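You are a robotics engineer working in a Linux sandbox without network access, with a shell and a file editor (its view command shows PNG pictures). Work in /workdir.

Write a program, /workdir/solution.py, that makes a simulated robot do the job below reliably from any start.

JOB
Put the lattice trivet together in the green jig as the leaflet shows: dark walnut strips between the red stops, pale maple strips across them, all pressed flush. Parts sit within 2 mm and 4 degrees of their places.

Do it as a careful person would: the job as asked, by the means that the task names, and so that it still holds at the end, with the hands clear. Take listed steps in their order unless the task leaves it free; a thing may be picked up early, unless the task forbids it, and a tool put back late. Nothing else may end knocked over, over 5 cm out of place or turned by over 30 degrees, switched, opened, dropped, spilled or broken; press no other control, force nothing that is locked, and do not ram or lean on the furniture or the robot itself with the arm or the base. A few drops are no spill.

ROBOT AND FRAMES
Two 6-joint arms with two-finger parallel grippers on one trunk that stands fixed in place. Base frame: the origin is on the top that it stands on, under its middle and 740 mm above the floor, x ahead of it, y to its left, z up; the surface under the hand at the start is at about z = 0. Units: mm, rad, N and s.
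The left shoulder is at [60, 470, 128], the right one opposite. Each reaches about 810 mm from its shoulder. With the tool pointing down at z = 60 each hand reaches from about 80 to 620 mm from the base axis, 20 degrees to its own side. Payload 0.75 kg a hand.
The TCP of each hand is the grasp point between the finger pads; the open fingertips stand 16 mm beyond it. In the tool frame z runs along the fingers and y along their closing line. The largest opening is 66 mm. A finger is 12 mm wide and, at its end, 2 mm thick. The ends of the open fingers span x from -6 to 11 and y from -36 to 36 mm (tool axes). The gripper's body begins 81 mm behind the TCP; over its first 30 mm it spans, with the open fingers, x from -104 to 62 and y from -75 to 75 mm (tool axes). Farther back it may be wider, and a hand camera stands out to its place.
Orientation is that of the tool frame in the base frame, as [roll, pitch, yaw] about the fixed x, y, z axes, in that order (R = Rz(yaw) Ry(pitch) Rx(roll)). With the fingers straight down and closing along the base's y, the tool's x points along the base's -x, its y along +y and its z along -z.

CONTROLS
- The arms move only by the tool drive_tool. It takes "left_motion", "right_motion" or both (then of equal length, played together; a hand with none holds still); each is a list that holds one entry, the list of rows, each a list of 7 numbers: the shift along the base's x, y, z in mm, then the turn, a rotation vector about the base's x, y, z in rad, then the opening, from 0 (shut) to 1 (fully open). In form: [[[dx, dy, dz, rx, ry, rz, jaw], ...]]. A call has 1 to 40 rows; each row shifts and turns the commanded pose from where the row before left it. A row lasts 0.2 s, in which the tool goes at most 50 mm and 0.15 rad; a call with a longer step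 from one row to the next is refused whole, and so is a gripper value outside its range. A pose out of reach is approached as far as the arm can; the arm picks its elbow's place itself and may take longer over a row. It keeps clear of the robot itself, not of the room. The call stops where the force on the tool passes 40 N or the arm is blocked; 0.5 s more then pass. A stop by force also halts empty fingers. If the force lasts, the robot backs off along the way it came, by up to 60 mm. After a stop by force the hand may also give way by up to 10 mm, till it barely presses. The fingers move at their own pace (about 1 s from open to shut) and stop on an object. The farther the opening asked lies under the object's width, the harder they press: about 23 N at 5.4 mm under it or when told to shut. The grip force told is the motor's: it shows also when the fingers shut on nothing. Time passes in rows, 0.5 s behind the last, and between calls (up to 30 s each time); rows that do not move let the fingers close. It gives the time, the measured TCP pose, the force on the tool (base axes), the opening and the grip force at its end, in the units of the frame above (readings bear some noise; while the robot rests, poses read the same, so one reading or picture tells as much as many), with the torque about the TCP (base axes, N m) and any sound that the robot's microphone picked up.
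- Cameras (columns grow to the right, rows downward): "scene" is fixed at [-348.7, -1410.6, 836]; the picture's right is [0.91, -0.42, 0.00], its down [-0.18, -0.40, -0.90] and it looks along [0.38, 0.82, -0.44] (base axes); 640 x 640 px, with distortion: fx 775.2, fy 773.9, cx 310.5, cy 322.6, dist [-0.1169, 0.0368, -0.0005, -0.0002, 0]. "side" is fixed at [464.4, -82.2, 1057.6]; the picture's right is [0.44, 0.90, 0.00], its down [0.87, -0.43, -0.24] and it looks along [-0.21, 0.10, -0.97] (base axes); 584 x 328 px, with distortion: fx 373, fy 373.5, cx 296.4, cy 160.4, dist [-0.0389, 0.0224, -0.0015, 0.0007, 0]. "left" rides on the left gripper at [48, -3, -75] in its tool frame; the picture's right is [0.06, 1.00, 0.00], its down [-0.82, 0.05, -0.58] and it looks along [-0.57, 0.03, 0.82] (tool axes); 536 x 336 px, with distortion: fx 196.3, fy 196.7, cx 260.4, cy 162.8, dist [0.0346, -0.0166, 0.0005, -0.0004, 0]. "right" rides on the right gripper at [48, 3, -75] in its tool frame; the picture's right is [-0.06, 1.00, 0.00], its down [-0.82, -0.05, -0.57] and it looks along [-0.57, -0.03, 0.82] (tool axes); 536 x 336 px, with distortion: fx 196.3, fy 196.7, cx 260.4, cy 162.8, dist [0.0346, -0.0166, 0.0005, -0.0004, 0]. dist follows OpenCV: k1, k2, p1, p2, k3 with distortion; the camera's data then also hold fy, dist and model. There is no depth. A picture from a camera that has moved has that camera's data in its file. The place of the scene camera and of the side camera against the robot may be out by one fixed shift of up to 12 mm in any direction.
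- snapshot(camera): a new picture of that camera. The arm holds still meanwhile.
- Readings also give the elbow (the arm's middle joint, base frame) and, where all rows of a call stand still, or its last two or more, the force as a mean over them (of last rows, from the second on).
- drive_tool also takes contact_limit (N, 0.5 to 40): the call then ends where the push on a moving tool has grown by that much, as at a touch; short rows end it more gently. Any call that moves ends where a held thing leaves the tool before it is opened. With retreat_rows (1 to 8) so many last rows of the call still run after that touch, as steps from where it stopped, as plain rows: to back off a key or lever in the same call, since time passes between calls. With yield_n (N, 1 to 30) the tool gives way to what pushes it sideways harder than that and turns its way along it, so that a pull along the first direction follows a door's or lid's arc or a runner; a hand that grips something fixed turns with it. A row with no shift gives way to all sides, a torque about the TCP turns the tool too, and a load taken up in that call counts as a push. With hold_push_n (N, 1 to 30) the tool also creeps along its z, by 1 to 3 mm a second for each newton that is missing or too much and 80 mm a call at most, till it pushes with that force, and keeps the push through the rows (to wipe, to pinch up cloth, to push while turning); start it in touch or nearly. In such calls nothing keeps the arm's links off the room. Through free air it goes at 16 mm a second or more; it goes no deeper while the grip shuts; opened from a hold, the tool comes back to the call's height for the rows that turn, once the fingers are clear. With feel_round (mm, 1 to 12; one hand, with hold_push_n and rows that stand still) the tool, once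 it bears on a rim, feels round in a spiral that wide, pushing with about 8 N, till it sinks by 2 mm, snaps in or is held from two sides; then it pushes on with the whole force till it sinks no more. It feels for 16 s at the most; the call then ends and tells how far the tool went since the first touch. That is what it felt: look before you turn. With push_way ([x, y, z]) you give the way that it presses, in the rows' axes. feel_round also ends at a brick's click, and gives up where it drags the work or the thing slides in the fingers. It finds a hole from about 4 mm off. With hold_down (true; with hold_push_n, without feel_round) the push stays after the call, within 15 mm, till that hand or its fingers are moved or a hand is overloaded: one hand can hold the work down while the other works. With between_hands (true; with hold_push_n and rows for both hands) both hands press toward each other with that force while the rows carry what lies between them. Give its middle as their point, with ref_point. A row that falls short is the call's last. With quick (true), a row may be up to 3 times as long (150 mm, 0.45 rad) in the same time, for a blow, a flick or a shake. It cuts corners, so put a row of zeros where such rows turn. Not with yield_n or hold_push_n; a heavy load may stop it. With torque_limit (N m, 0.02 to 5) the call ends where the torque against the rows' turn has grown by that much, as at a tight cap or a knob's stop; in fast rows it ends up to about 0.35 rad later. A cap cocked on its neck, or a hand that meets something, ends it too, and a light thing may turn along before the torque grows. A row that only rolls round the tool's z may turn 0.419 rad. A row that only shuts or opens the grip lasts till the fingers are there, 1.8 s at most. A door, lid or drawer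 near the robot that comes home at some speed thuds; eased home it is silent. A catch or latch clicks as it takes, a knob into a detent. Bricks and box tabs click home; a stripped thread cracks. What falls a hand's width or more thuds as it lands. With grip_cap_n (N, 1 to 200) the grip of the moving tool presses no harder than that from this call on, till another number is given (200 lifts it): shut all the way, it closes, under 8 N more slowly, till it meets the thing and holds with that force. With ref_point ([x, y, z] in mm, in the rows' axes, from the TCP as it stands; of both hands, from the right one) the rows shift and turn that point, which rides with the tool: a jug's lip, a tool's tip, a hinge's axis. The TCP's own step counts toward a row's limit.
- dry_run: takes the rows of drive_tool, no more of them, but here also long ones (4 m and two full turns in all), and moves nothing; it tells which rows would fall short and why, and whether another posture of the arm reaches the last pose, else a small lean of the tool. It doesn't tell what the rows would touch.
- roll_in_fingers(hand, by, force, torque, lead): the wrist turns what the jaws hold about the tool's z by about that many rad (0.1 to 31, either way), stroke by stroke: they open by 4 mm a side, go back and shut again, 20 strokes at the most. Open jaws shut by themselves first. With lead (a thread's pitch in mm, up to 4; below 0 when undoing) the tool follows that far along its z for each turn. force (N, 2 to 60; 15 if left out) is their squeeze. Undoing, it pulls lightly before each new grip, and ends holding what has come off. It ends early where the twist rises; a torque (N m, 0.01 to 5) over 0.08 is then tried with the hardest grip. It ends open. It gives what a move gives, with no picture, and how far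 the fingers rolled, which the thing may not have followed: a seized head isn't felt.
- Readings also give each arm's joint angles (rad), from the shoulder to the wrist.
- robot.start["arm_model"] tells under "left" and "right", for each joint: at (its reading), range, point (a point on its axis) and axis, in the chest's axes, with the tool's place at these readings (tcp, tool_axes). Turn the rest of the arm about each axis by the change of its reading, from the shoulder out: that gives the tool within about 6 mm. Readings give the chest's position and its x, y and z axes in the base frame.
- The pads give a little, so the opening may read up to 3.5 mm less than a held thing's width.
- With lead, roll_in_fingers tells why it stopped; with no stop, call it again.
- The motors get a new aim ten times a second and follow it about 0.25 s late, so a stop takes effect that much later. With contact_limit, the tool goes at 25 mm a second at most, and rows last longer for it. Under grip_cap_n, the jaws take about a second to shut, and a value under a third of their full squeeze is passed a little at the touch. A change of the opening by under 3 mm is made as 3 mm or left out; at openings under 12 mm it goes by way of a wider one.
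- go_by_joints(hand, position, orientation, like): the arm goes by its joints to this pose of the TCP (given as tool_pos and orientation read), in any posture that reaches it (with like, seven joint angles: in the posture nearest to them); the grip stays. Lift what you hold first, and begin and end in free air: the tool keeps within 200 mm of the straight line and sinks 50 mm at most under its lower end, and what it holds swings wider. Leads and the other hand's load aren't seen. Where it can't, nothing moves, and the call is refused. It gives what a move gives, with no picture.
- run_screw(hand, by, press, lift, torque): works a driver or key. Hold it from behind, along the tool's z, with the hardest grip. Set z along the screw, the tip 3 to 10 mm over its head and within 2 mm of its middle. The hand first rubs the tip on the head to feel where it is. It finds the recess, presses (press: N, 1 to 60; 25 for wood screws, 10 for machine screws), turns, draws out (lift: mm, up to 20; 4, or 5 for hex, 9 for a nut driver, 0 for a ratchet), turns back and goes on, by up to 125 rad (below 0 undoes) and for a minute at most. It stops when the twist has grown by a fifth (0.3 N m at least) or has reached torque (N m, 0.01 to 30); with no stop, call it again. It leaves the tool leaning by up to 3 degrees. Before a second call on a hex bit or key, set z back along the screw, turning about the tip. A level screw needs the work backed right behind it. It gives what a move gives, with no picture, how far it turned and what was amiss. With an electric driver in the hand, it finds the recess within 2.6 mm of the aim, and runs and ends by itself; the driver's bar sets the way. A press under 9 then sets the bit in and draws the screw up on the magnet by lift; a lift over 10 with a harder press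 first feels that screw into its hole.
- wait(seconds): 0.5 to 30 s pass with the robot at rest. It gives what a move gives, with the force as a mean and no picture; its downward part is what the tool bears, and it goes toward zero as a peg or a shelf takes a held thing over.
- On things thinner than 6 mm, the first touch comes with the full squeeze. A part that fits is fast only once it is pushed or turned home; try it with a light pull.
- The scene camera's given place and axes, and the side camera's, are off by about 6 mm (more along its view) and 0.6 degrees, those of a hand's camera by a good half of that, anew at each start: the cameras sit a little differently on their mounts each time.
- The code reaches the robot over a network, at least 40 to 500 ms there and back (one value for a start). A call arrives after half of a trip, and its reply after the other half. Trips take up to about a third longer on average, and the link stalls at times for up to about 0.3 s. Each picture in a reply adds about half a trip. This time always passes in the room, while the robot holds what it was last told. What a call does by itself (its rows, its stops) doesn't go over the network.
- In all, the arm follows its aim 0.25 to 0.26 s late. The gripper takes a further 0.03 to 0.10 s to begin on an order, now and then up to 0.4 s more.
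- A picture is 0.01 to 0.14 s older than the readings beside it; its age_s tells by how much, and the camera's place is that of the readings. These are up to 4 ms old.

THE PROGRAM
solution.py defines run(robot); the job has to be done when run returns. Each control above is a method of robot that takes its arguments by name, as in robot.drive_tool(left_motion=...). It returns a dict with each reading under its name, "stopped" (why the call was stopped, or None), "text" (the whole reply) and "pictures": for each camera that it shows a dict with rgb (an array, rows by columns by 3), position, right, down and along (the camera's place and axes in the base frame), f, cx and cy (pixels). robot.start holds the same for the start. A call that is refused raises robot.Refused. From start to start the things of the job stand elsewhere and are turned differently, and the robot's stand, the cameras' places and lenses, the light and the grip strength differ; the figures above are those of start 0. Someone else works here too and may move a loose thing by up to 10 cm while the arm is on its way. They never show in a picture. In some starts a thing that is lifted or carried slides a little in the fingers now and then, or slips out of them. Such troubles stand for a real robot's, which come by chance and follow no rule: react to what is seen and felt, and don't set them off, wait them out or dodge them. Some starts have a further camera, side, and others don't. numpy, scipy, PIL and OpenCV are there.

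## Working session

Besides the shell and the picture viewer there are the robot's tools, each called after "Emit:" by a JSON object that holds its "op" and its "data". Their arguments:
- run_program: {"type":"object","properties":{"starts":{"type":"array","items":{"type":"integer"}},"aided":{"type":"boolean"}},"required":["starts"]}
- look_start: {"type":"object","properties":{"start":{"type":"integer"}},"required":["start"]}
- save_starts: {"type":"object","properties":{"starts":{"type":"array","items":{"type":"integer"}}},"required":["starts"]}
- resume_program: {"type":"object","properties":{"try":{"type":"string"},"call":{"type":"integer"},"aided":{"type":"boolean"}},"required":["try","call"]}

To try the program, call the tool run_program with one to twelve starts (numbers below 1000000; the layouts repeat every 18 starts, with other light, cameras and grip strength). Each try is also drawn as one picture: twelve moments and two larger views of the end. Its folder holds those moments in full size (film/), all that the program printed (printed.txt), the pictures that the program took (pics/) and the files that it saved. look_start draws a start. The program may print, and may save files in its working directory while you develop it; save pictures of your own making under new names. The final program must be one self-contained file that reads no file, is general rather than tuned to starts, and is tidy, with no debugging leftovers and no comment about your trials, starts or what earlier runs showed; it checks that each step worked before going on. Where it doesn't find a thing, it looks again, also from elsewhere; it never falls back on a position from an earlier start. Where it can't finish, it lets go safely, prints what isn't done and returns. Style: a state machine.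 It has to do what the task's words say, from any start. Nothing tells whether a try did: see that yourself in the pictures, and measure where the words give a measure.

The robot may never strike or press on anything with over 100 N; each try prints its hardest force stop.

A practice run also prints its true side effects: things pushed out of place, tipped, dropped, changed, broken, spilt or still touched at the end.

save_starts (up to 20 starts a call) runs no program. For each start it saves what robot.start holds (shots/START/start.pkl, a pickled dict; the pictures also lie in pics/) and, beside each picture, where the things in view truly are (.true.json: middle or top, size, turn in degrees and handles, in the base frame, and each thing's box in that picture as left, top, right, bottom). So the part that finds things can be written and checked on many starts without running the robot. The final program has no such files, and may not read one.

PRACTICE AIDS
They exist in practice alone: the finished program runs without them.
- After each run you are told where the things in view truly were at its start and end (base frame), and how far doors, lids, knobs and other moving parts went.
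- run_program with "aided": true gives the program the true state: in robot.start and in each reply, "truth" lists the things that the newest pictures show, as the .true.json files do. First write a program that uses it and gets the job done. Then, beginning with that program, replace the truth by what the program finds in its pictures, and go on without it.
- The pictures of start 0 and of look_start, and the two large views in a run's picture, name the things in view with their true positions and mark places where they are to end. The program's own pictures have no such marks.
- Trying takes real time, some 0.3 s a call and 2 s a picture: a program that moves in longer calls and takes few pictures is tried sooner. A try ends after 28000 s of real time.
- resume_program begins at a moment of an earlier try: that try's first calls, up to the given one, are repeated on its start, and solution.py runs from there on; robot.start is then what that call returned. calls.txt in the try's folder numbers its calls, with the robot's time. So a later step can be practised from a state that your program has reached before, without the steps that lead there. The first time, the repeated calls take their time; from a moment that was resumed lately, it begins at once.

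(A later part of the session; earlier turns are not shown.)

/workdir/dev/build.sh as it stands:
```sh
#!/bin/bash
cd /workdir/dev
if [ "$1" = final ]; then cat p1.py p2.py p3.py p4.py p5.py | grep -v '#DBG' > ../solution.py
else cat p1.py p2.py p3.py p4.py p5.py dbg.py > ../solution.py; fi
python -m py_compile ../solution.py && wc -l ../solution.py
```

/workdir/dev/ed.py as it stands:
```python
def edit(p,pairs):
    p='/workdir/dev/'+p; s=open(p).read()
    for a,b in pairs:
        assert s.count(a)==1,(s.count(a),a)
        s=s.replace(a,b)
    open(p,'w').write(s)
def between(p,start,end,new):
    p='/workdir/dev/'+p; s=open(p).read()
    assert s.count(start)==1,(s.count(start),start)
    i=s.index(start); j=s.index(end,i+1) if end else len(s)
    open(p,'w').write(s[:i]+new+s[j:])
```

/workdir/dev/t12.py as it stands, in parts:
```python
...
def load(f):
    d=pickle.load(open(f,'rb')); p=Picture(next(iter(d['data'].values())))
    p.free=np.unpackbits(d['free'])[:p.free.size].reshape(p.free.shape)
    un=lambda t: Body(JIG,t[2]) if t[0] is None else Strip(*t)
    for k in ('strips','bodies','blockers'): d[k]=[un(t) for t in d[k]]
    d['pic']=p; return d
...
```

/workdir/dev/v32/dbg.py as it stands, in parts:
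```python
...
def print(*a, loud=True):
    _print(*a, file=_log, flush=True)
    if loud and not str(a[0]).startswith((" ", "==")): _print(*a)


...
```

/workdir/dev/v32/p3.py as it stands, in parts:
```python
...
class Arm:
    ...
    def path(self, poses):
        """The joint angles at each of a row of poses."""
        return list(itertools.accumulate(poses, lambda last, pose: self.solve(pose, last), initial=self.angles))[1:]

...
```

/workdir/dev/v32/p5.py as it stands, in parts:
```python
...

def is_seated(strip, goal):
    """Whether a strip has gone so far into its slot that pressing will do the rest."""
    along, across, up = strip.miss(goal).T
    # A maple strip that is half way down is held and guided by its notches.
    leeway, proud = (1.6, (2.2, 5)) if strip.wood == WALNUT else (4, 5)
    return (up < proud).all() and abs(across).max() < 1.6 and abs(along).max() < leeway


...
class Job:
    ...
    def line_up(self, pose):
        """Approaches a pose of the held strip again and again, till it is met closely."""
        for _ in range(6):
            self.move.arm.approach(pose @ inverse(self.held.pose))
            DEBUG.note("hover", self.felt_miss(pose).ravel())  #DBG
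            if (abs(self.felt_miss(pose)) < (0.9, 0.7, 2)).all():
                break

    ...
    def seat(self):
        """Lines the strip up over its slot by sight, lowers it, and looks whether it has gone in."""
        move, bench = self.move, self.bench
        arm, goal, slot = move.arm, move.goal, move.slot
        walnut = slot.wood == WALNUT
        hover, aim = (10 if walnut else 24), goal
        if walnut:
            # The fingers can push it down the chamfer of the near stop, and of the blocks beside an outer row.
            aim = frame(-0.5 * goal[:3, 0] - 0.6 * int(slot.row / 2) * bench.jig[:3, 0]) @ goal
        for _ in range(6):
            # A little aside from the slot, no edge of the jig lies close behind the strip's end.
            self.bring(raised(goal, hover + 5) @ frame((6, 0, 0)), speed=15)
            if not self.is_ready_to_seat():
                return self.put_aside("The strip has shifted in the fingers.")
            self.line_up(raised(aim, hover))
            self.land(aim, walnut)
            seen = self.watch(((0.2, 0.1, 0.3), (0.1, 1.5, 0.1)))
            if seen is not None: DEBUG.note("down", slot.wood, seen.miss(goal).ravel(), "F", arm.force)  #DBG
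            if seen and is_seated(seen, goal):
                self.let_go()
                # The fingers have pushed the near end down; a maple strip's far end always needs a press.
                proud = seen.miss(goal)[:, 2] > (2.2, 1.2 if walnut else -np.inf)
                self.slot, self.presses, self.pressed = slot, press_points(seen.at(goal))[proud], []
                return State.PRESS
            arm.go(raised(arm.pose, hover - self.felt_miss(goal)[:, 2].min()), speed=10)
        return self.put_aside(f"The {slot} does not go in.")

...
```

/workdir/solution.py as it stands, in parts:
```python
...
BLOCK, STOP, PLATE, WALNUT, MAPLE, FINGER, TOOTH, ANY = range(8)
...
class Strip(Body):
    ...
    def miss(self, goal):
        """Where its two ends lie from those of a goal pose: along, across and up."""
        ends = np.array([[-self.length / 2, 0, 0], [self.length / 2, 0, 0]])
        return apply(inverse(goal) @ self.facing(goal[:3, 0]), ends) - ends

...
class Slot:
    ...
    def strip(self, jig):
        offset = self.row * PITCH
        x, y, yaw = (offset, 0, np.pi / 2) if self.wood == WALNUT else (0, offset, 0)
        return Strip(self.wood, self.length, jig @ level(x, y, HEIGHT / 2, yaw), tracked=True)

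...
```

```bash
cd /workdir; for a in "031_start215 385 464" "026_start45 470 537" "028_start201 700 776" "033_start308 255 327"; do set -- $a; echo "#### $1"; sed -n $2,$3p runs/$1/log.txt | grep -E "down |^==|move|held" | cut -c1-190 | tail -16; done
```

```text
#### 031_start215
       held walnut 208.0 [318.7 -26.1  20.2] -91.9 sup 0.83 152 roll 0 like 0.0 [0, 1] truth 208.0 [313.0, -20.0, 21.0] -90.0 tilt 0 [12.0, 30.0]
   down 3 [-0.1 -0.2 -0.8 -0.1 -1.7 -0.7] F [-2.   4.   8.3]
       held walnut 208.0 [321.2 -31.3  37.4] -91.1 sup 0.86 173 roll 0 like 0.0 [1, 1] truth 208.0 [315.0, -25.0, 38.0] -89.0 tilt 0 [29.0, 47.0]
       held walnut 208.0 [318.7 -26.   20.3] -91.9 sup 0.83 152 roll 0 like 0.0 [0, 1] truth 208.0 [313.0, -20.0, 21.0] -90.0 tilt 1 [12.0, 30.0]
   down 3 [-0.2 -0.1 -0.8 -0.2 -2.  -0.7] F [ 1.7 -2.6  9.6]
       held walnut 208.0 [320.3 -31.5  35.4] -91.1 sup 0.81 174 roll 0 like 0.0 [1, 1] truth 208.0 [314.0, -25.0, 36.0] -89.0 tilt 1 [27.0, 46.0]
       held walnut 208.0 [318.6 -26.1  20.2] -91.9 sup 0.82 152 roll 0 like 0.0 [0, 1] truth 208.0 [313.0, -20.0, 21.0] -90.0 tilt 1 [12.0, 30.0]
   down 3 [-0.2 -0.3 -0.9 -0.2 -2.  -0.7] F [ 3.2 -5.5 10.3]
       held walnut 208.0 [321.2 -30.6  37.7] -91.1 sup 0.85 173 roll 0 like 0.0 [1, 1] truth 208.0 [315.0, -24.0, 38.0] -89.0 tilt 1 [29.0, 48.0]
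       held walnut 208.0 [318.6 -26.   20.3] -91.9 sup 0.84 152 roll 0 like 0.0 [0, 1] truth 208.0 [313.0, -20.0, 21.0] -90.0 tilt 1 [12.0, 30.0]
   down 3 [-0.2 -0.3 -0.7 -0.2 -1.9 -0.7] F [-1.3  4.3  6.7]
       held walnut 208.0 [320.5 -31.4  35.8] -91.1 sup 0.86 174 roll 0 like 0.0 [1, 1] truth 208.0 [314.0, -25.0, 36.0] -90.0 tilt 1 [27.0, 46.0]
       held walnut 208.0 [318.6 -26.   20.3] -91.9 sup 0.82 152 roll 0 like 0.0 [0, 1] truth 208.0 [313.0, -20.0, 21.0] -90.0 tilt 1 [12.0, 30.0]
   down 3 [-0.2 -0.4 -0.7 -0.2 -2.  -0.8] F [-0.7  1.6 10.1]
   move left 10.2 None [318.1 -25.9  30.6] -92.0 [281.9 139.8   9. ] -1.4 [-60.9  -0.   13.3] roll 0 way [[40.0, 0.0], [40.0, 240.0], [12.0, 240.0], [0.0, 240.0], [-0.0, 165.0]]
== CARRY t=943.0 pic=94
#### 026_start45
       held maple 124.0 [326.9  11.9  24.4] 0.9 sup 1.0 80 roll 0 like 0.0 [1, 1] truth 124.0 [321.0, 14.0, 25.0] -180.0 tilt 1 [15.0, 34.0]
   down 4 [ 0.7 -0.8  3.   0.7 -0.6  3.7] F [ 3.1  7.  17.2]
       held maple 124.0 [333.2  11.4  50. ] 0.7 sup 0.96 88 roll 0 like 0.0 [1, 1] truth 124.0 [327.0, 13.0, 51.0] 180.0 tilt 0 [41.0, 60.0]
       held maple 124.0 [326.8  11.9  24.7] 0.9 sup 1.0 80 roll 0 like 0.0 [1, 1] truth 124.0 [321.0, 14.0, 25.0] -180.0 tilt 1 [16.0, 35.0]
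   down 4 [ 0.7 -0.8  3.1  0.7 -0.7  4.4] F [ 2.5  4.3 17.3]
       held maple 124.0 [333.   12.   49.2] 1.0 sup 0.96 87 roll 0 like 0.0 [1, 1] truth 124.0 [327.0, 13.0, 50.0] -180.0 tilt 0 [41.0, 59.0]
       held maple 124.0 [326.8  11.9  24.7] 1.0 sup 1.0 81 roll 0 like 0.0 [1, 1] truth 124.0 [321.0, 14.0, 25.0] -180.0 tilt 1 [15.0, 35.0]
   down 4 [ 0.7 -0.9  3.   0.7 -0.6  4.4] F [ 2.1  5.2 17.4]
       held maple 124.0 [332.5  12.3  50.3] 0.7 sup 0.97 88 roll 0 like 0.0 [1, 1] truth 124.0 [327.0, 14.0, 51.0] 180.0 tilt 0 [42.0, 60.0]
       held maple 124.0 [326.7  11.8  24.6] 0.9 sup 1.0 81 roll 0 like 0.0 [1, 1] truth 124.0 [321.0, 13.0, 25.0] -180.0 tilt 1 [15.0, 34.0]
   down 4 [ 0.5 -0.8  2.9  0.5 -0.8  4.2] F [ 2.9  5.1 17.8]
       held maple 124.0 [332.2  12.9  49.9] 0.8 sup 0.95 89 roll 0 like 0.0 [1, 1] truth 124.0 [327.0, 14.0, 50.0] 180.0 tilt 0 [41.0, 60.0]
       held maple 124.0 [326.7  11.9  24.5] 0.9 sup 1.0 82 roll 0 like 0.0 [1, 1] truth 124.0 [321.0, 13.0, 25.0] -180.0 tilt 1 [15.0, 34.0]
   down 4 [ 0.6 -0.8  2.8  0.6 -0.7  4.2] F [ 3.3  5.3 16. ]
   move right 12.7 None [326.4  12.8  45.3] 1.0 [167.3 -73.7   9. ] 90.8 [-25.7   0.1  10.9] roll 0 way [[0.0, 84.0], [0.0, -198.0], [-160.0, -198.0], [-160.0, 0.0]]
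== CARRY t=797.8 pic=106
#### 028_start201
       held maple 208.0 [ 369.6 -123.    30. ] 179.9 sup 1.0 157 roll 0 like 0.0 [1, 1] truth 208.0 [372.0, -117.0, 30.0] 0.0 tilt 0 [21.0, 39.0]
   down 4 [ 0.2 -2.8  9.7  0.2 -2.4  8.3] F [ 1.5  2.3 12.5]
       held maple 208.0 [ 364.1 -122.7   49.5] 179.3 sup 1.0 158 roll 0 like 0.0 [1, 1] truth 208.0 [366.0, -117.0, 49.0] 0.0 tilt 0 [40.0, 59.0]
       held maple 208.0 [ 369.7 -123.3   30.1] 179.7 sup 1.0 158 roll 0 like 0.0 [1, 1] truth 208.0 [372.0, -117.0, 30.0] 0.0 tilt 0 [21.0, 39.0]
   down 4 [ 0.1 -2.1  9.7  0.1 -2.4  8.5] F [ 0.9  0.4 10.6]
       held maple 208.0 [ 364.  -122.4   50.2] 179.6 sup 0.98 160 roll 0 like 0.0 [1, 1] truth 208.0 [366.0, -117.0, 50.0] 0.0 tilt 1 [40.0, 60.0]
       held maple 208.0 [ 369.6 -123.7   29.8] 179.9 sup 1.0 158 roll 0 like 0.0 [1, 1] truth 208.0 [372.0, -118.0, 30.0] 0.0 tilt 0 [21.0, 39.0]
   down 4 [ 0.2 -2.   9.5  0.2 -1.8  8.1] F [0.5 0.3 9.5]
       held maple 208.0 [ 364.1 -122.6   50.4] 179.7 sup 1.0 160 roll 0 like 0.0 [1, 1] truth 208.0 [366.0, -117.0, 50.0] 0.0 tilt 0 [41.0, 60.0]
       held maple 208.0 [ 369.7 -122.7   29.9] 179.9 sup 0.99 159 roll 0 like 0.0 [1, 1] truth 208.0 [372.0, -117.0, 30.0] 0.0 tilt 0 [21.0, 39.0]
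   down 4 [ 0.2 -3.1  9.4  0.2 -2.7  8.3] F [0.4 0.1 9.9]
       held maple 208.0 [ 364.1 -122.7   50.3] 179.7 sup 1.0 161 roll 0 like 0.0 [1, 1] truth 208.0 [366.0, -117.0, 50.0] 0.0 tilt 0 [40.0, 60.0]
       held maple 208.0 [ 369.7 -123.4   29.9] 179.8 sup 0.98 160 roll 0 like 0.0 [1, 1] truth 208.0 [372.0, -117.0, 30.0] 0.0 tilt 0 [21.0, 39.0]
   down 4 [ 0.2 -2.1  9.5  0.2 -2.2  8.3] F [ 3.9  4.3 12.2]
   move right 13.6 None [ 370.1 -123.2   45.9] 179.8 [ 309.3 -290.4    9. ] 179.8 [-61.   -0.4  15.8] roll 0 way [[0.0, 2.0], [0.0, -136.0], [-60.0, -165.0]]
== CARRY t=1145.2 pic=161
#### 033_start308
       held maple 208.0 [272.3 -63.9  22.3] 0.3 sup 0.94 133 roll -1 like 0.0 [0, 1] truth 208.0 [271.0, -62.0, 21.0] 0.0 tilt 0 [12.0, 30.0]
   down 4 [ 0.1 -0.2 -2.9 -0.   0.2  5.5] F [ 1.1  0.6 18.3]
       held maple 208.0 [278.2 -63.8  47.8] 0.3 sup 0.99 179 roll 0 like 0.0 [1, 1] truth 208.0 [277.0, -62.0, 49.0] 0.0 tilt 2 [36.0, 62.0]
       held maple 208.0 [272.3 -63.8  22.5] 0.4 sup 0.94 134 roll -1 like 0.0 [0, 1] truth 208.0 [271.0, -62.0, 21.0] 0.0 tilt 1 [12.0, 30.0]
   down 4 [ 0.2 -0.2 -2.6  0.   0.6  5.5] F [-0.1  2.1 18.7]
       held maple 208.0 [277.8 -63.8  47.6] 0.2 sup 0.99 179 roll 0 like 0.0 [1, 1] truth 208.0 [277.0, -62.0, 49.0] 0.0 tilt 2 [36.0, 62.0]
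       held maple 208.0 [271.9 -63.8  22.3] 0.4 sup 0.95 128 roll -1 like 0.0 [1, 1] truth 208.0 [271.0, -62.0, 21.0] 0.0 tilt 1 [12.0, 30.0]
   down 4 [-0.2 -0.3 -2.9 -0.4  0.5  5.4] F [ 0.1  0.8 12.5]
       held maple 208.0 [277.8 -63.7  47.7] 0.3 sup 0.99 179 roll 0 like 0.0 [1, 1] truth 208.0 [276.0, -62.0, 49.0] 0.0 tilt 2 [36.0, 62.0]
       held maple 208.0 [272.  -63.9  22.5] 0.2 sup 0.95 130 roll -1 like 0.0 [1, 1] truth 208.0 [270.0, -62.0, 21.0] 0.0 tilt 1 [12.0, 30.0]
   down 4 [-0.2 -0.  -2.5 -0.3  0.1  5.4] F [-0.7  0.  13.2]
       held maple 208.0 [278.4 -63.7  47.6] 0.5 sup 0.99 179 roll 0 like 0.0 [1, 1] truth 208.0 [277.0, -62.0, 49.0] 0.0 tilt 2 [36.0, 62.0]
       held maple 208.0 [272.  -63.8  22.5] 0.3 sup 0.94 130 roll -1 like 0.0 [1, 1] truth 208.0 [270.0, -62.0, 21.0] 0.0 tilt 1 [12.0, 30.0]
   down 4 [-0.1 -0.1 -2.7 -0.3  0.4  5.7] F [-1.8 -0.3 18.4]
   move right 8.4 None [272.4 -63.9  49.7] 0.1 [ 272.6 -186.9    9. ] 0.2 [-59.3   0.2  12.1] roll 0 way [[0.0, -42.0], [0.0, -136.0], [0.0, -165.0]]
== CARRY t=555.9 pic=78
```

```bash
cd /workdir; for s in 304 306 307 311; do echo "## $s"; cat runs/032_start$s/printed.txt | cut -c1-150; done; cat dev/dbg.py | head -120
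```

```text
## 304
The strip no longer lies as it did.
The strip has shifted in the fingers.
The short walnut strip in row +2 is not in its place.
The strip has shifted in the fingers.
The strip has shifted in the fingers.
All ten strips lie flush in their places.
## 306
The strip has shifted in the fingers.
The strip has shifted in the fingers.
The short walnut strip in row +2 is not in its place.
The strip no longer lies as it did.
All ten strips lie flush in their places.
## 307
CARRY: stopped in row 7 (left hand): the held thing left the tool; the commanded pose is now the measured one
The strip has shifted in the fingers.
The short walnut strip in row +2 is not in its place.
All ten strips lie flush in their places.
## 311
CARRY: stopped in row 7 (left hand): the held thing left the tool; the commanded pose is now the measured one
The long maple strip in row -1 does not go in.
The short walnut strip in row +2 is not in its place.
The long maple strip in row -1 is not in its place.
The long maple strip in row -1 is not in its place.
CARRY: stopped in row 5 (right hand): the held thing left the tool; the commanded pose is now the measured one
The short walnut strip in row -2 is not in its place.
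The strip has shifted in the fingers.
The strip has shifted in the fingers.
All ten strips lie flush in their places.


_print, _log = print, open("log.txt", "w")
def print(*a, loud=True):
    _print(*a, file=_log, flush=True)
    if loud and not str(a[0]).startswith((" ", "==")): _print(*a)


class DEBUG:
    n = 0
    dump = True
    robot = None
    reply = None
    np.set_printoptions(precision=1, suppress=True, linewidth=220)

    def state(job, state):
        if DEBUG.robot is None:
            DEBUG.robot = job.robot
            for name in ("drive_tool", "snapshot"):
                def wrapped(_f=getattr(job.robot, name), _n=name, **k):
                    r = _f(**k); DEBUG.calls += 1
                    if _n == "snapshot": DEBUG.reply = r; DEBUG.n += 1
                    else:
                        DEBUG.time, DEBUG.text = r["time"], r["text"]
                        for line in r["text"].split("\n"):
                            if "sound" in line or "heard" in line: print("      SOUND", line)
                    return r
                setattr(job.robot, name, wrapped)
        print(f"== {state.name} t={DEBUG.time} pic={DEBUG.n}")
    time = 0
    calls = 0

    def note(*a):
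        print("  ", *[round(float(x), 1) if isinstance(x, (float, np.floating)) else x for x in a])

    def look(bench, arm, picture, camera, bodies, blockers):
        import pickle, copy
        DEBUG.bodies, DEBUG.blockers, DEBUG.arm = bodies, blockers, arm
        print("      look", DEBUG.n, arm.hand, [(b.shown, round(b.support, 2)) for b in bodies if b.shown > 15], "err", arm.error * [1, 1, 1, 57, 57, 57])

    def show(picture, camera, strips, tag, prior=None):
        import pickle, os
        truth = (DEBUG.reply or {}).get("truth") or []
        for s in strips:
            t = min((t for t in truth if WOOD_NAMES[s.wood] in t["name"]), key=lambda t: np.linalg.norm(t["centre"] - s.pose[:3, 3]), default=None)
            print("      ", tag, WOOD_NAMES[s.wood], s.length, s.pose[:3, 3], round(heading(s.pose) / DEG, 1), "sup", round(s.support, 2), s.shown, "roll", round(np.arctan2(s.pose[2, 1], s.pose[2, 2]) / DEG), "like", round(s.likeness, 2), [int(e) for e in s.ends],
                  "" if t is None else f"truth {t['size'][0]} {t['centre']} {t['yaw']} tilt {t.get('tilt')} {t.get('foot_top_z')}")
        pack = lambda b: (getattr(b, "wood", None), getattr(b, "length", None), b.pose)
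        pickle.dump(dict(data=DEBUG.reply["pictures"], free=np.packbits(picture.free), camera=camera, strips=[pack(s) for s in strips], bodies=[pack(b) for b in DEBUG.bodies],
                         blockers=[pack(b) for b in DEBUG.blockers], prior=prior, truth=truth, tool=DEBUG.arm.pose), open(f"d{DEBUG.n:03d}{tag}.pkl", "wb")) if DEBUG.dump else None
        im = cv2.resize(picture.rgb[:, :, ::-1].astype(np.uint8), None, fx=2, fy=2, interpolation=cv2.INTER_CUBIC)
        allb = [*[b for b in DEBUG.bodies if not (tag.startswith('slot') and b.shape is strips[0].shape and np.linalg.norm(b.pose[:3, 3] - strips[0].pose[:3, 3]) < 15)], *strips]
        for b in allb:
            i, px, n, kk, w = visible_edges(picture, camera, b, allb)
            if not len(i): continue
            t, f = picture.find_edges(px, n, kk, 2.5); ok = f & (np.linalg.norm(t - px, axis=1) < 1.3)
            for p, o in zip(px, ok): cv2.circle(im, tuple(np.rint((p + .5) * 2 - .5).astype(int)), 1, ((255, 80, 0) if b not in strips else (0, 255, 0)) if o else (0, 0, 255), -1)
        im = np.ascontiguousarray(im[::-1, ::-1]); cv2.putText(im, f"{DEBUG.n} {tag}", (10, 30), 0, 1, (0, 255, 255), 2)
        cv2.imwrite(f"v{DEBUG.n:03d}{tag}.jpg", im, [1, 80])


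DROPS = 0.0
if DROPS:
    _carry, _rng = Job.carry, None
    def carry(self):
        global _rng
        move, arm = self.move, self.move.arm
        _rng = _rng or np.random.default_rng(int(abs(arm.home_pose[0, 3]) * 1000))
        if move.strip.roll or self.setbacks.count(len(self.bench.filled)) > 2 or _rng.random() > DROPS:
            return _carry(self)
        stages = [aloft(arm.pose @ self.held.pose), *move.way[1:]] + [raised(move.goal, 10 if move.strip.wood == WALNUT else 24)] * bool(move.slot)
        route = arm.route([p @ inverse(self.held.pose) for p in stages], 28, self.held.pose)
        k = int(_rng.integers(3, len(route) + 4)); roll = _rng.choice([0, 0, 0, -40, 40]) * (k < len(route) - 6)
        arm.follow(arm.path(route[:k]))
        if roll: arm.go(rolled(raised(arm.pose @ self.held.pose, 10), roll * DEG) @ inverse(self.held.pose), about=self.held.pose)
        print(f"   TESTDROP {k}/{len(route)} roll {roll}")
        arm.opening = 40
        if roll or k >= len(route): arm.send([arm.command])
        else: arm.follow(arm.path(route[k:k + 3]), free=False)
        arm.go(raised(arm.pose, 25)); arm.set_opening(0)
        raise Stopped("test drop")
    Job.carry = carry


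BESIDE = 0.0
if BESIDE:
    _carry2, _rng2 = Job.carry, np.random.default_rng(5)
    def carry(self):
        move, arm = self.move, self.move.arm
        if not move.slot or self.setbacks.count(len(self.bench.filled)) > 0 or _rng2.random() > BESIDE:
            return _carry2(self)
        d, z = [(126, 10), (133, 5), (128, 10)][int(_rng2.integers(3))]
        rel = inverse(self.bench.jig) @ move.goal
        rel[:3, 3] = (-d, 0, z) if move.strip.wood == WALNUT else (0, -d, z)
        place = self.bench.jig @ rel
        tools = [p @ inverse(self.held.pose) for p in [aloft(arm.pose @ self.held.pose), *move.way[1:], aloft(place), place]]
        if not arm.can_follow(arm.route(tools, 28, self.held.pose)): return _carry2(self)
        arm.go(*tools[:-1], speed=28, about=self.held.pose); self.bench.look(arm, self.held); arm.go(tools[-1], speed=8, free=False)
        print(f"   TESTDROP beside {d}")
        arm.set_opening(50); arm.go(raised(arm.pose, 35)); arm.set_opening(0)
        raise Stopped("test drop")
    Job.carry = carry
```

```bash
cd /workdir; cat dev/p3.py
```

```text
# ---------------------------------------------------------------- arms

JOINTS = [0, 1, 3, 4, 5, 6]
STIFFNESS = np.array([60.0, 310.0, 300.0, 60.0, 60.0, 30.0]) * 1000
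ROW_SHIFT, ROW_TURN = 48.0, 0.14
REACH = 585.0
# How much each joint's sag and dead band may change over a move of one radian,
# and how far the tool strays from its aim in any one call.
LAG_DRIFT = np.array([1, 12, 12, 3, 4, 1, 4, 4, 3, 1.5, 1.5, 2]) * 1e-3
SCATTER = np.array([0.7, 0.7, 0.9, 2e-3, 2e-3, 2.5e-3])


class Stopped(Exception):
    """A move could not be made to its end."""


class Blocked(Stopped):
    """A move through what should be free air has ended on something."""


def fingers_at(pose, lean=0.0):
    """The tool with its fingertips at a pose: pointing down, looking along x, its wrist drawn back by lean."""
    return pose @ frame(axes=rotation((0, -lean, 0)) @ np.diag([-1.0, 1.0, -1.0])) @ frame(-TIP)


def drawn_back(tool, distance, sideways=0.0):
    """A pose of the tool, moved back along its fingers and toward its camera's side."""
    return tool @ frame((sideways, 0, -distance))


class Arm:
    """One arm: its kinematics, what its readings lack, and moves that allow for friction.

    A joint comes to rest short of its command by a sag and by a dead band against the
    way it went.  Both are learnt from each free move and added to the next.
    """

    def __init__(self, robot, hand):
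        self.robot, self.hand = robot, hand
        model, chest = robot.start["arm_model"][hand], np.array(robot.start["chest position"])
        self.points = np.array(model["point"])[JOINTS] + chest
        self.axes = np.array(model["axis"])[JOINTS]
        self.axes /= np.linalg.norm(self.axes, axis=1)[:, None]
        self.home = np.array(model["at"])[JOINTS]
        self.home_pose = frame(model["tcp"] + chest, Rotation.from_matrix(np.array(model["tool_axes"]).T).as_matrix())
        self.shoulder = self.points[1]
        self.side = np.sign(self.shoulder[1])
        self.offsets, self.error = np.zeros(6), np.zeros(6)
        self.sag, self.band = np.array([[0, -14, -10, 0, 0, 0], [5, 9, 6, 2, 2, 4]]) * 1e-3
        self.lag_cov = np.diag((LAG_DRIFT / 2) ** 2)
        self.take(robot.start)
        self.command, self.opening = self.angles, FULL_OPENING
        self.read_mount = inverse(self.read_pose) @ Picture(robot.start["pictures"][hand]).read_pose
        self.mount = None

    def take(self, reply):
        self.angles = np.array(reply[self.hand + "_joint angles"])[JOINTS]
        self.width = reply[self.hand + "_width"]
        self.force = np.array(reply[self.hand + "_ft_force"])
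        self.refine(frame(reply[self.hand + "_tool_pos"],
                          Rotation.from_euler("xyz", reply[self.hand + "_orientation"]).as_matrix()))

    def refine(self, read_pose):
        """Makes the joint angles agree with a reading of the tool's pose, which is finer than theirs."""
        self.read_pose = read_pose
        pose, slopes = self.forward(self.angles)
        self.angles = self.angles + np.linalg.solve(slopes, gap(read_pose, pose))

    def picture(self):
        """A new picture of the hand camera.  Its place tells how far the arm has crept."""
        picture = Picture(self.robot.snapshot(camera=self.hand)["pictures"][self.hand])
        self.refine(picture.read_pose @ inverse(self.read_mount))
        if self.mount is not None:
            picture.hide_fingers(self.mount, self.width)
        return picture

    def forward(self, angles):
        """The tool's pose at these joint angles, and how each joint changes it."""
        chain, points, axes = np.eye(4), [], []
        for point, axis, angle in zip(self.points, self.axes, angles - self.home):
            points.append(apply(chain, point))
            axes.append(chain[:3, :3] @ axis)
            turn = rotation(axis * angle)
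            chain = chain @ frame(point - turn @ point, turn)
        pose = chain @ self.home_pose
        return pose, np.hstack([np.cross(axes, pose[:3, 3] - points), axes]).T

    def solve(self, pose, angles):
        """The joint readings, near the given ones, at which the tool truly has this pose."""
        goal, angles = moved(pose, -self.error), angles + self.offsets
        for _ in range(40):
            there, slopes = self.forward(angles)
            step = np.linalg.solve(slopes, gap(goal, there))
            angles = angles + step / max(1, abs(step).max() / 0.3)
            if abs(step).max() < 1e-4:
                return angles - self.offsets
        raise Stopped("the pose is out of reach")

    @property
    def pose(self):
        return moved(self.forward(self.angles + self.offsets)[0], self.error)

    def wrist(self, pose):
        """Where the wrist lies from the shoulder at this pose of the tool."""
        return pose[:3, 3] - 200 * pose[:3, 2] - self.shoulder

    def stretch(self, pose):
        return np.linalg.norm(self.wrist(pose))

    def bearing(self, point):
        return np.arctan2(point[1] - self.shoulder[1], point[0] - self.shoulder[0])

    def twist(self, pose):
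        """The camera's heading, counted from straight away from the shoulder."""
        return wrap(heading(pose @ HALF_TURN) - self.bearing(pose[:3, 3]))

    def within_reach(self, pose):
        """The pose, shifted toward or away from the shoulder as far as need be."""
        wrist = self.wrist(pose)
        out = np.linalg.norm(wrist[:2])
        wanted = np.clip(out, 240, np.sqrt((REACH - 20) ** 2 - wrist[2] ** 2))
        return frame(np.r_[wrist[:2] * (wanted / out - 1), 0]) @ pose

    def line(self, start, goal, speed, about=np.eye(4)):
        """Poses from start to goal that ease in and out.  The frame about, on the tool, goes straight."""
        turn = self.twist(goal) + self.bearing(goal[:3, 3]) - self.twist(start) - self.bearing(start[:3, 3])
        turn = np.array([0, 0, 0, 0, 0, turn])
        rest = gap(moved(goal @ about, -turn), start @ about)
        count = int(max(np.linalg.norm(rest[:3]), 260 * np.linalg.norm((rest + turn)[3:])) * 1.5 / speed) + 2
        shares = (1 - np.cos(np.linspace(0, np.pi, count + 1)[1:])) / 2
        return [moved(moved(start @ about, rest * share), turn * share) @ inverse(about) for share in shares]

    def route(self, goals, speed=35.0, about=np.eye(4)):
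        starts = [self.pose, *goals]
        return [pose for start, goal in zip(starts, goals) for pose in self.line(start, goal, speed, about)]

    def rows(self, commands):
        poses = [self.forward(command)[0] for command in (self.command, *commands)]
        return [gap(pose, last) for last, pose in zip(poses, poses[1:])]

    def path(self, poses):
        """The joint angles at each of a row of poses."""
        return list(itertools.accumulate(poses, lambda last, pose: self.solve(pose, last), initial=self.angles))[1:]

    def motion(self, rows):
        return {self.hand + "_motion": [[[*map(float, row), self.opening / FULL_OPENING] for row in rows]]}

    def can_play(self, rows):
        text = self.robot.dry_run(**self.motion(rows))["text"]
        if "fall short" in text: print("   dry:", text[:200])  #DBG
        return "fall short" not in text

    def can_follow(self, poses):
        """Asks the robot whether the tool can pass through these poses."""
        try:
            commands = self.path(poses)
        except Stopped:
            return False
        chosen = np.unique(np.linspace(0, len(poses) - 1, 36).round().astype(int))
        return self.can_play(self.rows([commands[i] for i in chosen]))

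    def send(self, commands):
        """Plays joint commands as rows of the tool."""
        rows = []
        for step in self.rows(commands):
            parts = int(max(np.linalg.norm(step[:3]) / ROW_SHIFT, np.linalg.norm(step[3:]) / ROW_TURN)) + 1
            rows += [step / parts] * parts
        for first in range(0, len(rows), 40):
            reply = self.robot.drive_tool(**self.motion(rows[first:first + 40]))
            self.take(reply)
            if reply["stopped"] or "approached as far as" in reply["text"]:
                self.command = self.angles
                raise Stopped(reply["stopped"] or "the arm fell short of its aim")
        self.command = commands[-1]

    def follow(self, path, free=True):
        """Takes the joints along a path, one step a row; free tells that it should end without touching."""
        angles, way, commands = self.angles, np.zeros(6), []
        for goal in path:
            going = abs(goal - angles) > 1.2e-3
            way, angles = np.where(going, np.sign(goal - angles), way), np.where(going, goal, angles)
            commands.append(np.where(way, goal, angles) + self.sag + way * self.band)
        self.lag_cov += np.diag((LAG_DRIFT * (0.03 + np.linalg.norm(angles - self.angles))) ** 2)
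        self.send(commands)
        miss = self.forward(self.angles)[0][:3, 3] - self.forward(path[-1])[0][:3, 3]
        if np.linalg.norm(miss) > 40:
            self.command = self.angles
            raise Stopped("the arm fell short of its aim")
        if free and miss[2] > 4 and self.force[2] > 10:
            raise Blocked("something is in the way")
        if free and way.any():
            self.learn(way)

    def learn(self, way):
        """Updates sag and dead band from where the joints that moved have come to rest."""
        used = np.flatnonzero(way)
        rows = np.hstack([np.eye(6), np.diag(way)])[used]
        noise = (np.linalg.inv(self.forward(self.angles)[1]) * SCATTER)[used]
        gain = self.lag_cov @ rows.T @ np.linalg.inv(rows @ self.lag_cov @ rows.T + noise @ noise.T)
        change = gain @ (self.command - self.angles - self.sag - way * self.band)[used]
        self.sag, self.band = self.sag + change[:6], np.maximum(self.band + change[6:], 0)
        self.lag_cov -= gain @ rows @ self.lag_cov

    def go(self, *goals, speed=35.0, free=True, about=np.eye(4)):
        self.follow(self.path(self.route(goals, speed, about)), free)

    def approach(self, pose):
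        """Comes down to a pose with a run-up of every joint, so that friction acts alike each time."""
        goal = self.solve(pose, self.angles)
        down = goal - self.solve(raised(pose, 8), goal)
        run_up = np.where(down < -5e-4, -1, 1) * np.maximum(abs(down), 8e-3)
        halfway = (self.angles + goal - run_up) / 2
        self.follow([halfway] + [goal - run_up * share for share in (1, 1, 0.7, 0.35, 0.1, 0)])

    def jump(self, pose):
        """Goes by the joints, which also makes the robot's commanded pose known."""
        command = self.solve(pose, self.angles) + self.sag
        goal = self.forward(command)[0]
        self.take(self.robot.go_by_joints(hand=self.hand, position=goal[:3, 3].tolist(),
                                          orientation=Rotation.from_matrix(goal[:3, :3]).as_euler("xyz").tolist(),
                                          like=np.insert(command, 2, 0).tolist()))
        self.command = command

    def lift_off(self, height):
        """Lifts the tool from where it has stopped: straight up, else toward its shoulder or off the trunk."""
        place = self.pose[:2, 3]
        slants = [way / np.linalg.norm(way) for way in (self.shoulder[:2] - place, place)]
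        ways = [[np.r_[slant, 1, 0, 0, 0] * height / 8] * 8 for slant in (np.zeros(2), *slants)]
        self.take(self.robot.drive_tool(**self.motion(next(filter(self.can_play, ways), ways[0]))))
        self.jump(self.pose)

    def set_opening(self, opening):
        if opening != self.opening:
            self.opening = opening
            self.send([self.command])

    def push(self, *forces):
        """Presses straight down from where the tool stands, with one force (N) a row."""
        yielding = -self.forward(self.angles)[1][2] / STIFFNESS
        friction = self.band * np.clip(yielding / 2e-4, -1, 1)
        self.send([self.angles + self.sag + force * yielding + (force > 0) * friction for force in forces])
```

```bash
cd /workdir; python - <<'E'
exec(open('/workdir/dev/ed.py').read())
edit('p5.py',[
('''def is_seated(strip, goal):
    """Whether a strip has gone so far into its slot that pressing will do the rest."""
    along, across, up = strip.miss(goal).T
    # A maple strip that is half way down is held and guided by its notches.
    leeway, proud = (1.6, (2.2, 5)) if strip.wood == WALNUT else (4, 5)
    return (up < proud).all() and abs(across).max() < 1.6 and abs(along).max() < leeway
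''','''def is_seated(strip, goal, slack):
    """Whether a strip has gone so far into its slot, give or take some slack, that pressing will do the rest."""
    along, across, up = strip.miss(goal).T
    # A maple strip that is half way down is held and guided by its notches.
    # Where its near end seems to lie too deep, its far end seems too high by as much.
    leeway, proud = (1.6, (2.2, 5)) if strip.wood == WALNUT else (4, (5, 5 - min(0, up[0])))
    return max(*(up - proud), *(abs(across) - 1.6), *(abs(along) - leeway)) < slack
'''),
('''        for _ in range(6):
            # A little aside''','''        for slack in (0, 0.3, 0.7, 1.1):
            # A little aside'''),
('if seen and is_seated(seen, goal):','if seen and is_seated(seen, goal, slack):'),
])
E
dev/build.sh; grep -n "slack" solution.py
```

```text
1964 ../solution.py
1349:def is_seated(strip, goal, slack):
1350:    """Whether a strip has gone so far into its slot, give or take some slack, that pressing will do the rest."""
1355:    return max(*(up - proud), *(abs(across) - 1.6), *(abs(along) - leeway)) < slack
1771:        for slack in (0, 0.3, 0.7, 1.1):
1780:            if seen and is_seated(seen, goal, slack):
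```

Emit:
{"op": "run_program", "data": {"starts": [304,306,307,308], "aided": true}}

```text
start 304: the program ran to its end; ended at 1042 s after 731 calls; force stops 0; side effects: none; picture: runs/034_start304/film.png
truly, at the start (base frame, mm): long walnut strip middle [317.0, 37.0, 9.0], turned 8.0 degrees; long walnut strip middle [380.0, 133.0, 9.0], turned 3.0 degrees; long walnut strip middle [355.0, 185.0, 9.0], turned -3.0 degrees; short walnut strip middle [292.0, 87.0, 9.0], turned 2.0 degrees; short walnut strip middle [284.0, 255.0, 9.0], turned 15.0 degrees; long maple strip middle [348.0, -288.0, 9.0], turned 1.0 degrees; long maple strip middle [475.0, -381.0, 9.0], turned 2.0 degrees; long maple strip middle [348.0, -434.0, 9.0], turned 11.0 degrees; short maple strip middle [303.0, -336.0, 9.0], turned -2.0 degrees; short maple strip middle [486.0, -545.0, 9.0], turned 7.0 degrees; leaflet middle [623.0, -54.0, 133.0], turned -92.0 degrees; buffing cloth middle [390.0, 415.0, 21.0], its own corners [[401.0, 412.0, 1.0], [413.0, 489.0, 1.0], [316.0, 429.0, 1.0], [355.0, 295.0, 10.0]], 19% lying open
truly, at the end (base frame, mm): long walnut strip middle [371.0, -120.0, 21.0], turned 90.0 degrees; long walnut strip middle [329.0, -120.0, 21.0], turned -90.0 degrees; long walnut strip middle [413.0, -120.0, 21.0], turned -90.0 degrees; short walnut strip middle [287.0, -120.0, 21.0], turned -90.0 degrees; short walnut strip middle [455.0, -120.0, 21.0], turned -90.0 degrees; long maple strip middle [371.0, -162.0, 21.0], turned 0.0 degrees; long maple strip middle [371.0, -78.0, 21.0], turned 0.0 degrees; long maple strip middle [371.0, -120.0, 21.0], turned 0.0 degrees; short maple strip middle [371.0, -204.0, 21.0], turned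 0.0 degrees; short maple strip middle [371.0, -36.0, 21.0], turned 0.0 degrees; buffing cloth middle [390.0, 415.0, 21.0], its own corners [[401.0, 412.0, 1.0], [413.0, 489.0, 1.0], [316.0, 429.0, 1.0], [355.0, 295.0, 10.0]], 19% lying open; tread board middle [246.0, -836.0, 9.0], turned 0.0 degrees
The strip no longer lies as it did.
The long maple strip in row -1 is not in its place.
The long maple strip in row -1 is not in its place.
The long maple strip in row -1 does not go in.
The short walnut strip in row +2 is not in its place.
All ten strips lie flush in their places.

start 306: the program ran to its end; ended at 949 s after 685 calls; force stops 0; side effects: none; picture: runs/034_start306/film.png
truly, at the start (base frame, mm): long walnut strip middle [330.0, 139.0, 9.0], turned 0.0 degrees; long walnut strip middle [330.0, 232.0, 9.0], turned 5.0 degrees; long walnut strip middle [351.0, 292.0, 9.0], turned -1.0 degrees; short walnut strip middle [324.0, 174.0, 9.0], turned -3.0 degrees; short walnut strip middle [354.0, 354.0, 9.0], turned -9.0 degrees; long maple strip middle [328.0, -174.0, 9.0], turned 1.0 degrees; long maple strip middle [368.0, -265.0, 9.0], turned 5.0 degrees; long maple strip middle [314.0, -329.0, 9.0], turned 2.0 degrees; short maple strip middle [250.0, -223.0, 9.0], turned -180.0 degrees; short maple strip middle [253.0, -429.0, 9.0], turned 129.0 degrees; leaflet middle [616.0, 21.0, 133.0], turned -86.0 degrees; buffing cloth middle [390.0, 515.0, 21.0], its own corners [[401.0, 512.0, 1.0], [413.0, 589.0, 1.0], [316.0, 529.0, 1.0], [355.0, 395.0, 10.0]], 19% lying open
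truly, at the end (base frame, mm): long walnut strip middle [413.0, -19.0, 21.0], turned -90.0 degrees; long walnut strip middle [329.0, -19.0, 21.0], turned -90.0 degrees; long walnut strip middle [371.0, -19.0, 21.0], turned -90.0 degrees; short walnut strip middle [287.0, -20.0, 21.0], turned -90.0 degrees; short walnut strip middle [455.0, -20.0, 21.0], turned -90.0 degrees; long maple strip middle [371.0, -62.0, 21.0], turned 0.0 degrees; long maple strip middle [371.0, -20.0, 21.0], turned 0.0 degrees; long maple strip middle [371.0, 22.0, 21.0], turned 0.0 degrees; short maple strip middle [370.0, -104.0, 21.0], turned 180.0 degrees; short maple strip middle [370.0, 64.0, 21.0], turned 0.0 degrees; buffing cloth middle [390.0, 515.0, 21.0], its own corners [[401.0, 512.0, 1.0], [413.0, 589.0, 1.0], [316.0, 529.0, 1.0], [355.0, 395.0, 10.0]], 19% lying open; tread board middle [246.0, -736.0, 9.0], turned 0.0 degrees
The long maple strip in row -1 is not in its place.
The long maple strip in row -1 is not in its place.
The long maple strip in row -1 is not in its place.
The short walnut strip in row +2 is not in its place.
The strip lies on another side than it seemed to.
All ten strips lie flush in their places.

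start 307: the program ran to its end; ended at 1123 s after 608 calls; force stops 0; side effects: none; picture: runs/034_start307/film.png
truly, at the start (base frame, mm): long walnut strip middle [412.0, 144.0, 9.0], turned 1.0 degrees; long walnut strip middle [402.0, 230.0, 9.0], turned 2.0 degrees; long walnut strip middle [338.0, 289.0, 9.0], turned -2.0 degrees; short walnut strip middle [324.0, 179.0, 9.0], turned -2.0 degrees; short walnut strip middle [428.0, 343.0, 9.0], turned 11.0 degrees; long maple strip middle [231.0, -164.0, 9.0], turned -10.0 degrees; long maple strip middle [371.0, -288.0, 9.0], turned 0.0 degrees; long maple strip middle [359.0, -321.0, 9.0], turned 0.0 degrees; short maple strip middle [427.0, -186.0, 9.0], turned -11.0 degrees; short maple strip middle [269.0, -394.0, 9.0], turned 4.0 degrees; leaflet middle [631.0, -2.0, 133.0], turned -89.0 degrees; buffing cloth middle [390.0, 515.0, 21.0], its own corners [[401.0, 512.0, 1.0], [413.0, 589.0, 1.0], [316.0, 529.0, 1.0], [355.0, 395.0, 10.0]], 19% lying open
truly, at the end (base frame, mm): long walnut strip middle [413.0, -19.0, 21.0], turned -90.0 degrees; long walnut strip middle [371.0, -19.0, 21.0], turned -90.0 degrees; long walnut strip middle [329.0, -19.0, 21.0], turned -90.0 degrees; short walnut strip middle [286.0, -20.0, 21.0], turned -90.0 degrees; short walnut strip middle [455.0, -20.0, 21.0], turned -90.0 degrees; long maple strip middle [371.0, -62.0, 21.0], turned 0.0 degrees; long maple strip middle [371.0, -20.0, 21.0], turned 0.0 degrees; long maple strip middle [371.0, 22.0, 21.0], turned 0.0 degrees; short maple strip middle [371.0, -104.0, 21.0], turned 0.0 degrees; short maple strip middle [370.0, 65.0, 21.0], turned -180.0 degrees; buffing cloth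 middle [390.0, 515.0, 21.0], its own corners [[401.0, 512.0, 1.0], [413.0, 589.0, 1.0], [316.0, 529.0, 1.0], [355.0, 395.0, 10.0]], 19% lying open; tread board middle [246.0, -736.0, 9.0], turned 0.0 degrees
The strip no longer lies as it did.
The long maple strip in row -1 is not in its place.
The long maple strip in row -1 is not in its place.
The long maple strip in row -1 is not in its place.
The short walnut strip in row +2 is not in its place.
All ten strips lie flush in their places.

start 308: the program ran to its end; ended at 1001 s after 505 calls; force stops 0; side effects: none; picture: runs/034_start308/film.png
truly, at the start (base frame, mm): long walnut strip middle [188.0, 138.0, 9.0], turned 10.0 degrees; long walnut strip middle [276.0, 240.0, 9.0], turned -5.0 degrees; long walnut strip middle [226.0, 282.0, 9.0], turned -1.0 degrees; short walnut strip middle [212.0, 198.0, 9.0], turned 1.0 degrees; short walnut strip middle [304.0, 324.0, 9.0], turned 11.0 degrees; long maple strip middle [143.0, -183.0, 9.0], turned -10.0 degrees; long maple strip middle [267.0, -279.0, 9.0], turned 0.0 degrees; long maple strip middle [208.0, -340.0, 9.0], turned 0.0 degrees; short maple strip middle [175.0, -237.0, 9.0], turned -6.0 degrees; short maple strip middle [340.0, -470.0, 9.0], turned -120.0 degrees; leaflet middle [517.0, 42.0, 133.0], turned -86.0 degrees; buffing cloth middle [290.0, 515.0, 21.0], its own corners [[301.0, 512.0, 1.0], [313.0, 589.0, 1.0], [217.0, 529.0, 1.0], [255.0, 395.0, 10.0]], 19% lying open
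truly, at the end (base frame, mm): long walnut strip middle [313.0, -20.0, 21.0], turned -90.0 degrees; long walnut strip middle [271.0, -20.0, 21.0], turned -90.0 degrees; long walnut strip middle [229.0, -20.0, 21.0], turned -90.0 degrees; short walnut strip middle [187.0, -20.0, 21.0], turned -90.0 degrees; short walnut strip middle [355.0, -20.0, 21.0], turned -90.0 degrees; long maple strip middle [271.0, -20.0, 21.0], turned 0.0 degrees; long maple strip middle [271.0, -62.0, 21.0], turned 0.0 degrees; long maple strip middle [271.0, 22.0, 21.0], turned 180.0 degrees; short maple strip middle [271.0, -104.0, 21.0], turned 0.0 degrees; short maple strip middle [270.0, 64.0, 21.0], turned 180.0 degrees; buffing cloth middle [290.0, 515.0, 21.0], its own corners [[301.0, 512.0, 1.0], [313.0, 589.0, 1.0], [217.0, 529.0, 1.0], [255.0, 395.0, 10.0]], 19% lying open; tread board middle [146.0, -736.0, 9.0], turned -1.0 degrees
No strip for the next slot is in sight and in reach.
All ten strips lie flush in their places.
```

```bash
cd /workdir; cat > dev/t51.py <<'E'
import glob,pickle,sys,re,numpy as np,os
d=sys.argv[1]
last=None
seen=set()
for f in sorted(glob.glob(d+'/d*.pkl')):
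    n=os.path.basename(f)[1:4]
    if n in seen: continue
    seen.add(n)
    t=pickle.load(open(f,'rb'))['truth']
    s=[(tuple(x['centre']),x['yaw'],x.get('tilt')) for x in t if 'short walnut' in x['name'] and abs(x['centre'][2]-21)<8 and x['centre'][0]>float(sys.argv[2])]
    if s and s!=last:
        print(os.path.basename(f),s); last=s
E
for s in 304 306 307; do echo "## $s"; python dev/t51.py runs/034_start$s 430; done
```

```text
## 304
d071held.pkl [((456.0, -120.0, 21.0), -90.0, 0)]
d077held.pkl [((457.0, -119.0, 21.0), -90.0, 1)]
d078held.pkl [((457.0, -119.0, 21.0), -90.0, 0)]
d079held.pkl [((457.0, -120.0, 21.0), -90.0, 1)]
d080held.pkl [((457.0, -120.0, 21.0), -90.0, 0)]
d081held.pkl [((457.0, -120.0, 21.0), -90.0, 1)]
d082held.pkl [((457.0, -120.0, 21.0), -90.0, 0)]
d085slot4+0.pkl [((458.0, -120.0, 21.0), -90.0, 0)]
d088slot4+0.pkl [((458.0, -119.0, 21.0), -90.0, 0)]
d091held.pkl [((459.0, -119.0, 21.0), -89.0, 0)]
d093held.pkl [((459.0, -120.0, 21.0), -89.0, 0)]
d095held.pkl [((459.0, -120.0, 21.0), -90.0, 0)]
d096held.pkl [((460.0, -120.0, 21.0), -90.0, 0)]
d112held.pkl [((455.0, -120.0, 21.0), -90.0, 0)]
d113slot3+0.pkl [((456.0, -120.0, 21.0), -90.0, 0)]
d121held.pkl [((455.0, -120.0, 21.0), -90.0, 0)]
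## 306
d051held.pkl [((456.0, -19.0, 21.0), -90.0, 0)]
d057held.pkl [((457.0, -19.0, 21.0), -90.0, 1)]
d058held.pkl [((457.0, -20.0, 21.0), -90.0, 0)]
d059held.pkl [((457.0, -20.0, 21.0), -90.0, 1)]
d060held.pkl [((457.0, -20.0, 21.0), -90.0, 0)]
d061held.pkl [((457.0, -20.0, 21.0), -90.0, 1)]
d063slot4+0.pkl [((457.0, -20.0, 21.0), -90.0, 0)]
d071held.pkl [((457.0, -20.0, 21.0), -90.0, 1)]
d072held.pkl [((457.0, -20.0, 21.0), -90.0, 0)]
d073held.pkl [((458.0, -20.0, 21.0), -90.0, 1)]
d074held.pkl [((458.0, -20.0, 21.0), -90.0, 0)]
d079slot3+0.pkl [((459.0, -20.0, 21.0), -89.0, 0)]
d095held.pkl [((453.0, -21.0, 25.0), -90.0, 0)]
d097held.pkl [((455.0, -20.0, 22.0), -90.0, 1)]
d098slot3+0.pkl [((455.0, -20.0, 21.0), -90.0, 0)]
d103held.pkl [((455.0, -19.0, 21.0), -90.0, 0)]
d110held.pkl [((455.0, -20.0, 21.0), -90.0, 0)]
d119held.pkl [((455.0, -19.0, 21.0), -90.0, 0)]
d121slot4+1.pkl [((455.0, -20.0, 21.0), -90.0, 0)]
## 307
d056held.pkl [((457.0, -19.0, 21.0), -90.0, 0)]
d057slot3+0.pkl [((457.0, -20.0, 21.0), -90.0, 0)]
d065held.pkl [((457.0, -20.0, 21.0), -90.0, 1)]
d067slot4+0.pkl [((458.0, -20.0, 21.0), -90.0, 0)]
d075held.pkl [((459.0, -20.0, 21.0), -90.0, 0)]
d087held.pkl [((455.0, -20.0, 21.0), -90.0, 1)]
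d088slot3+0.pkl [((455.0, -20.0, 21.0), -90.0, 0)]
```

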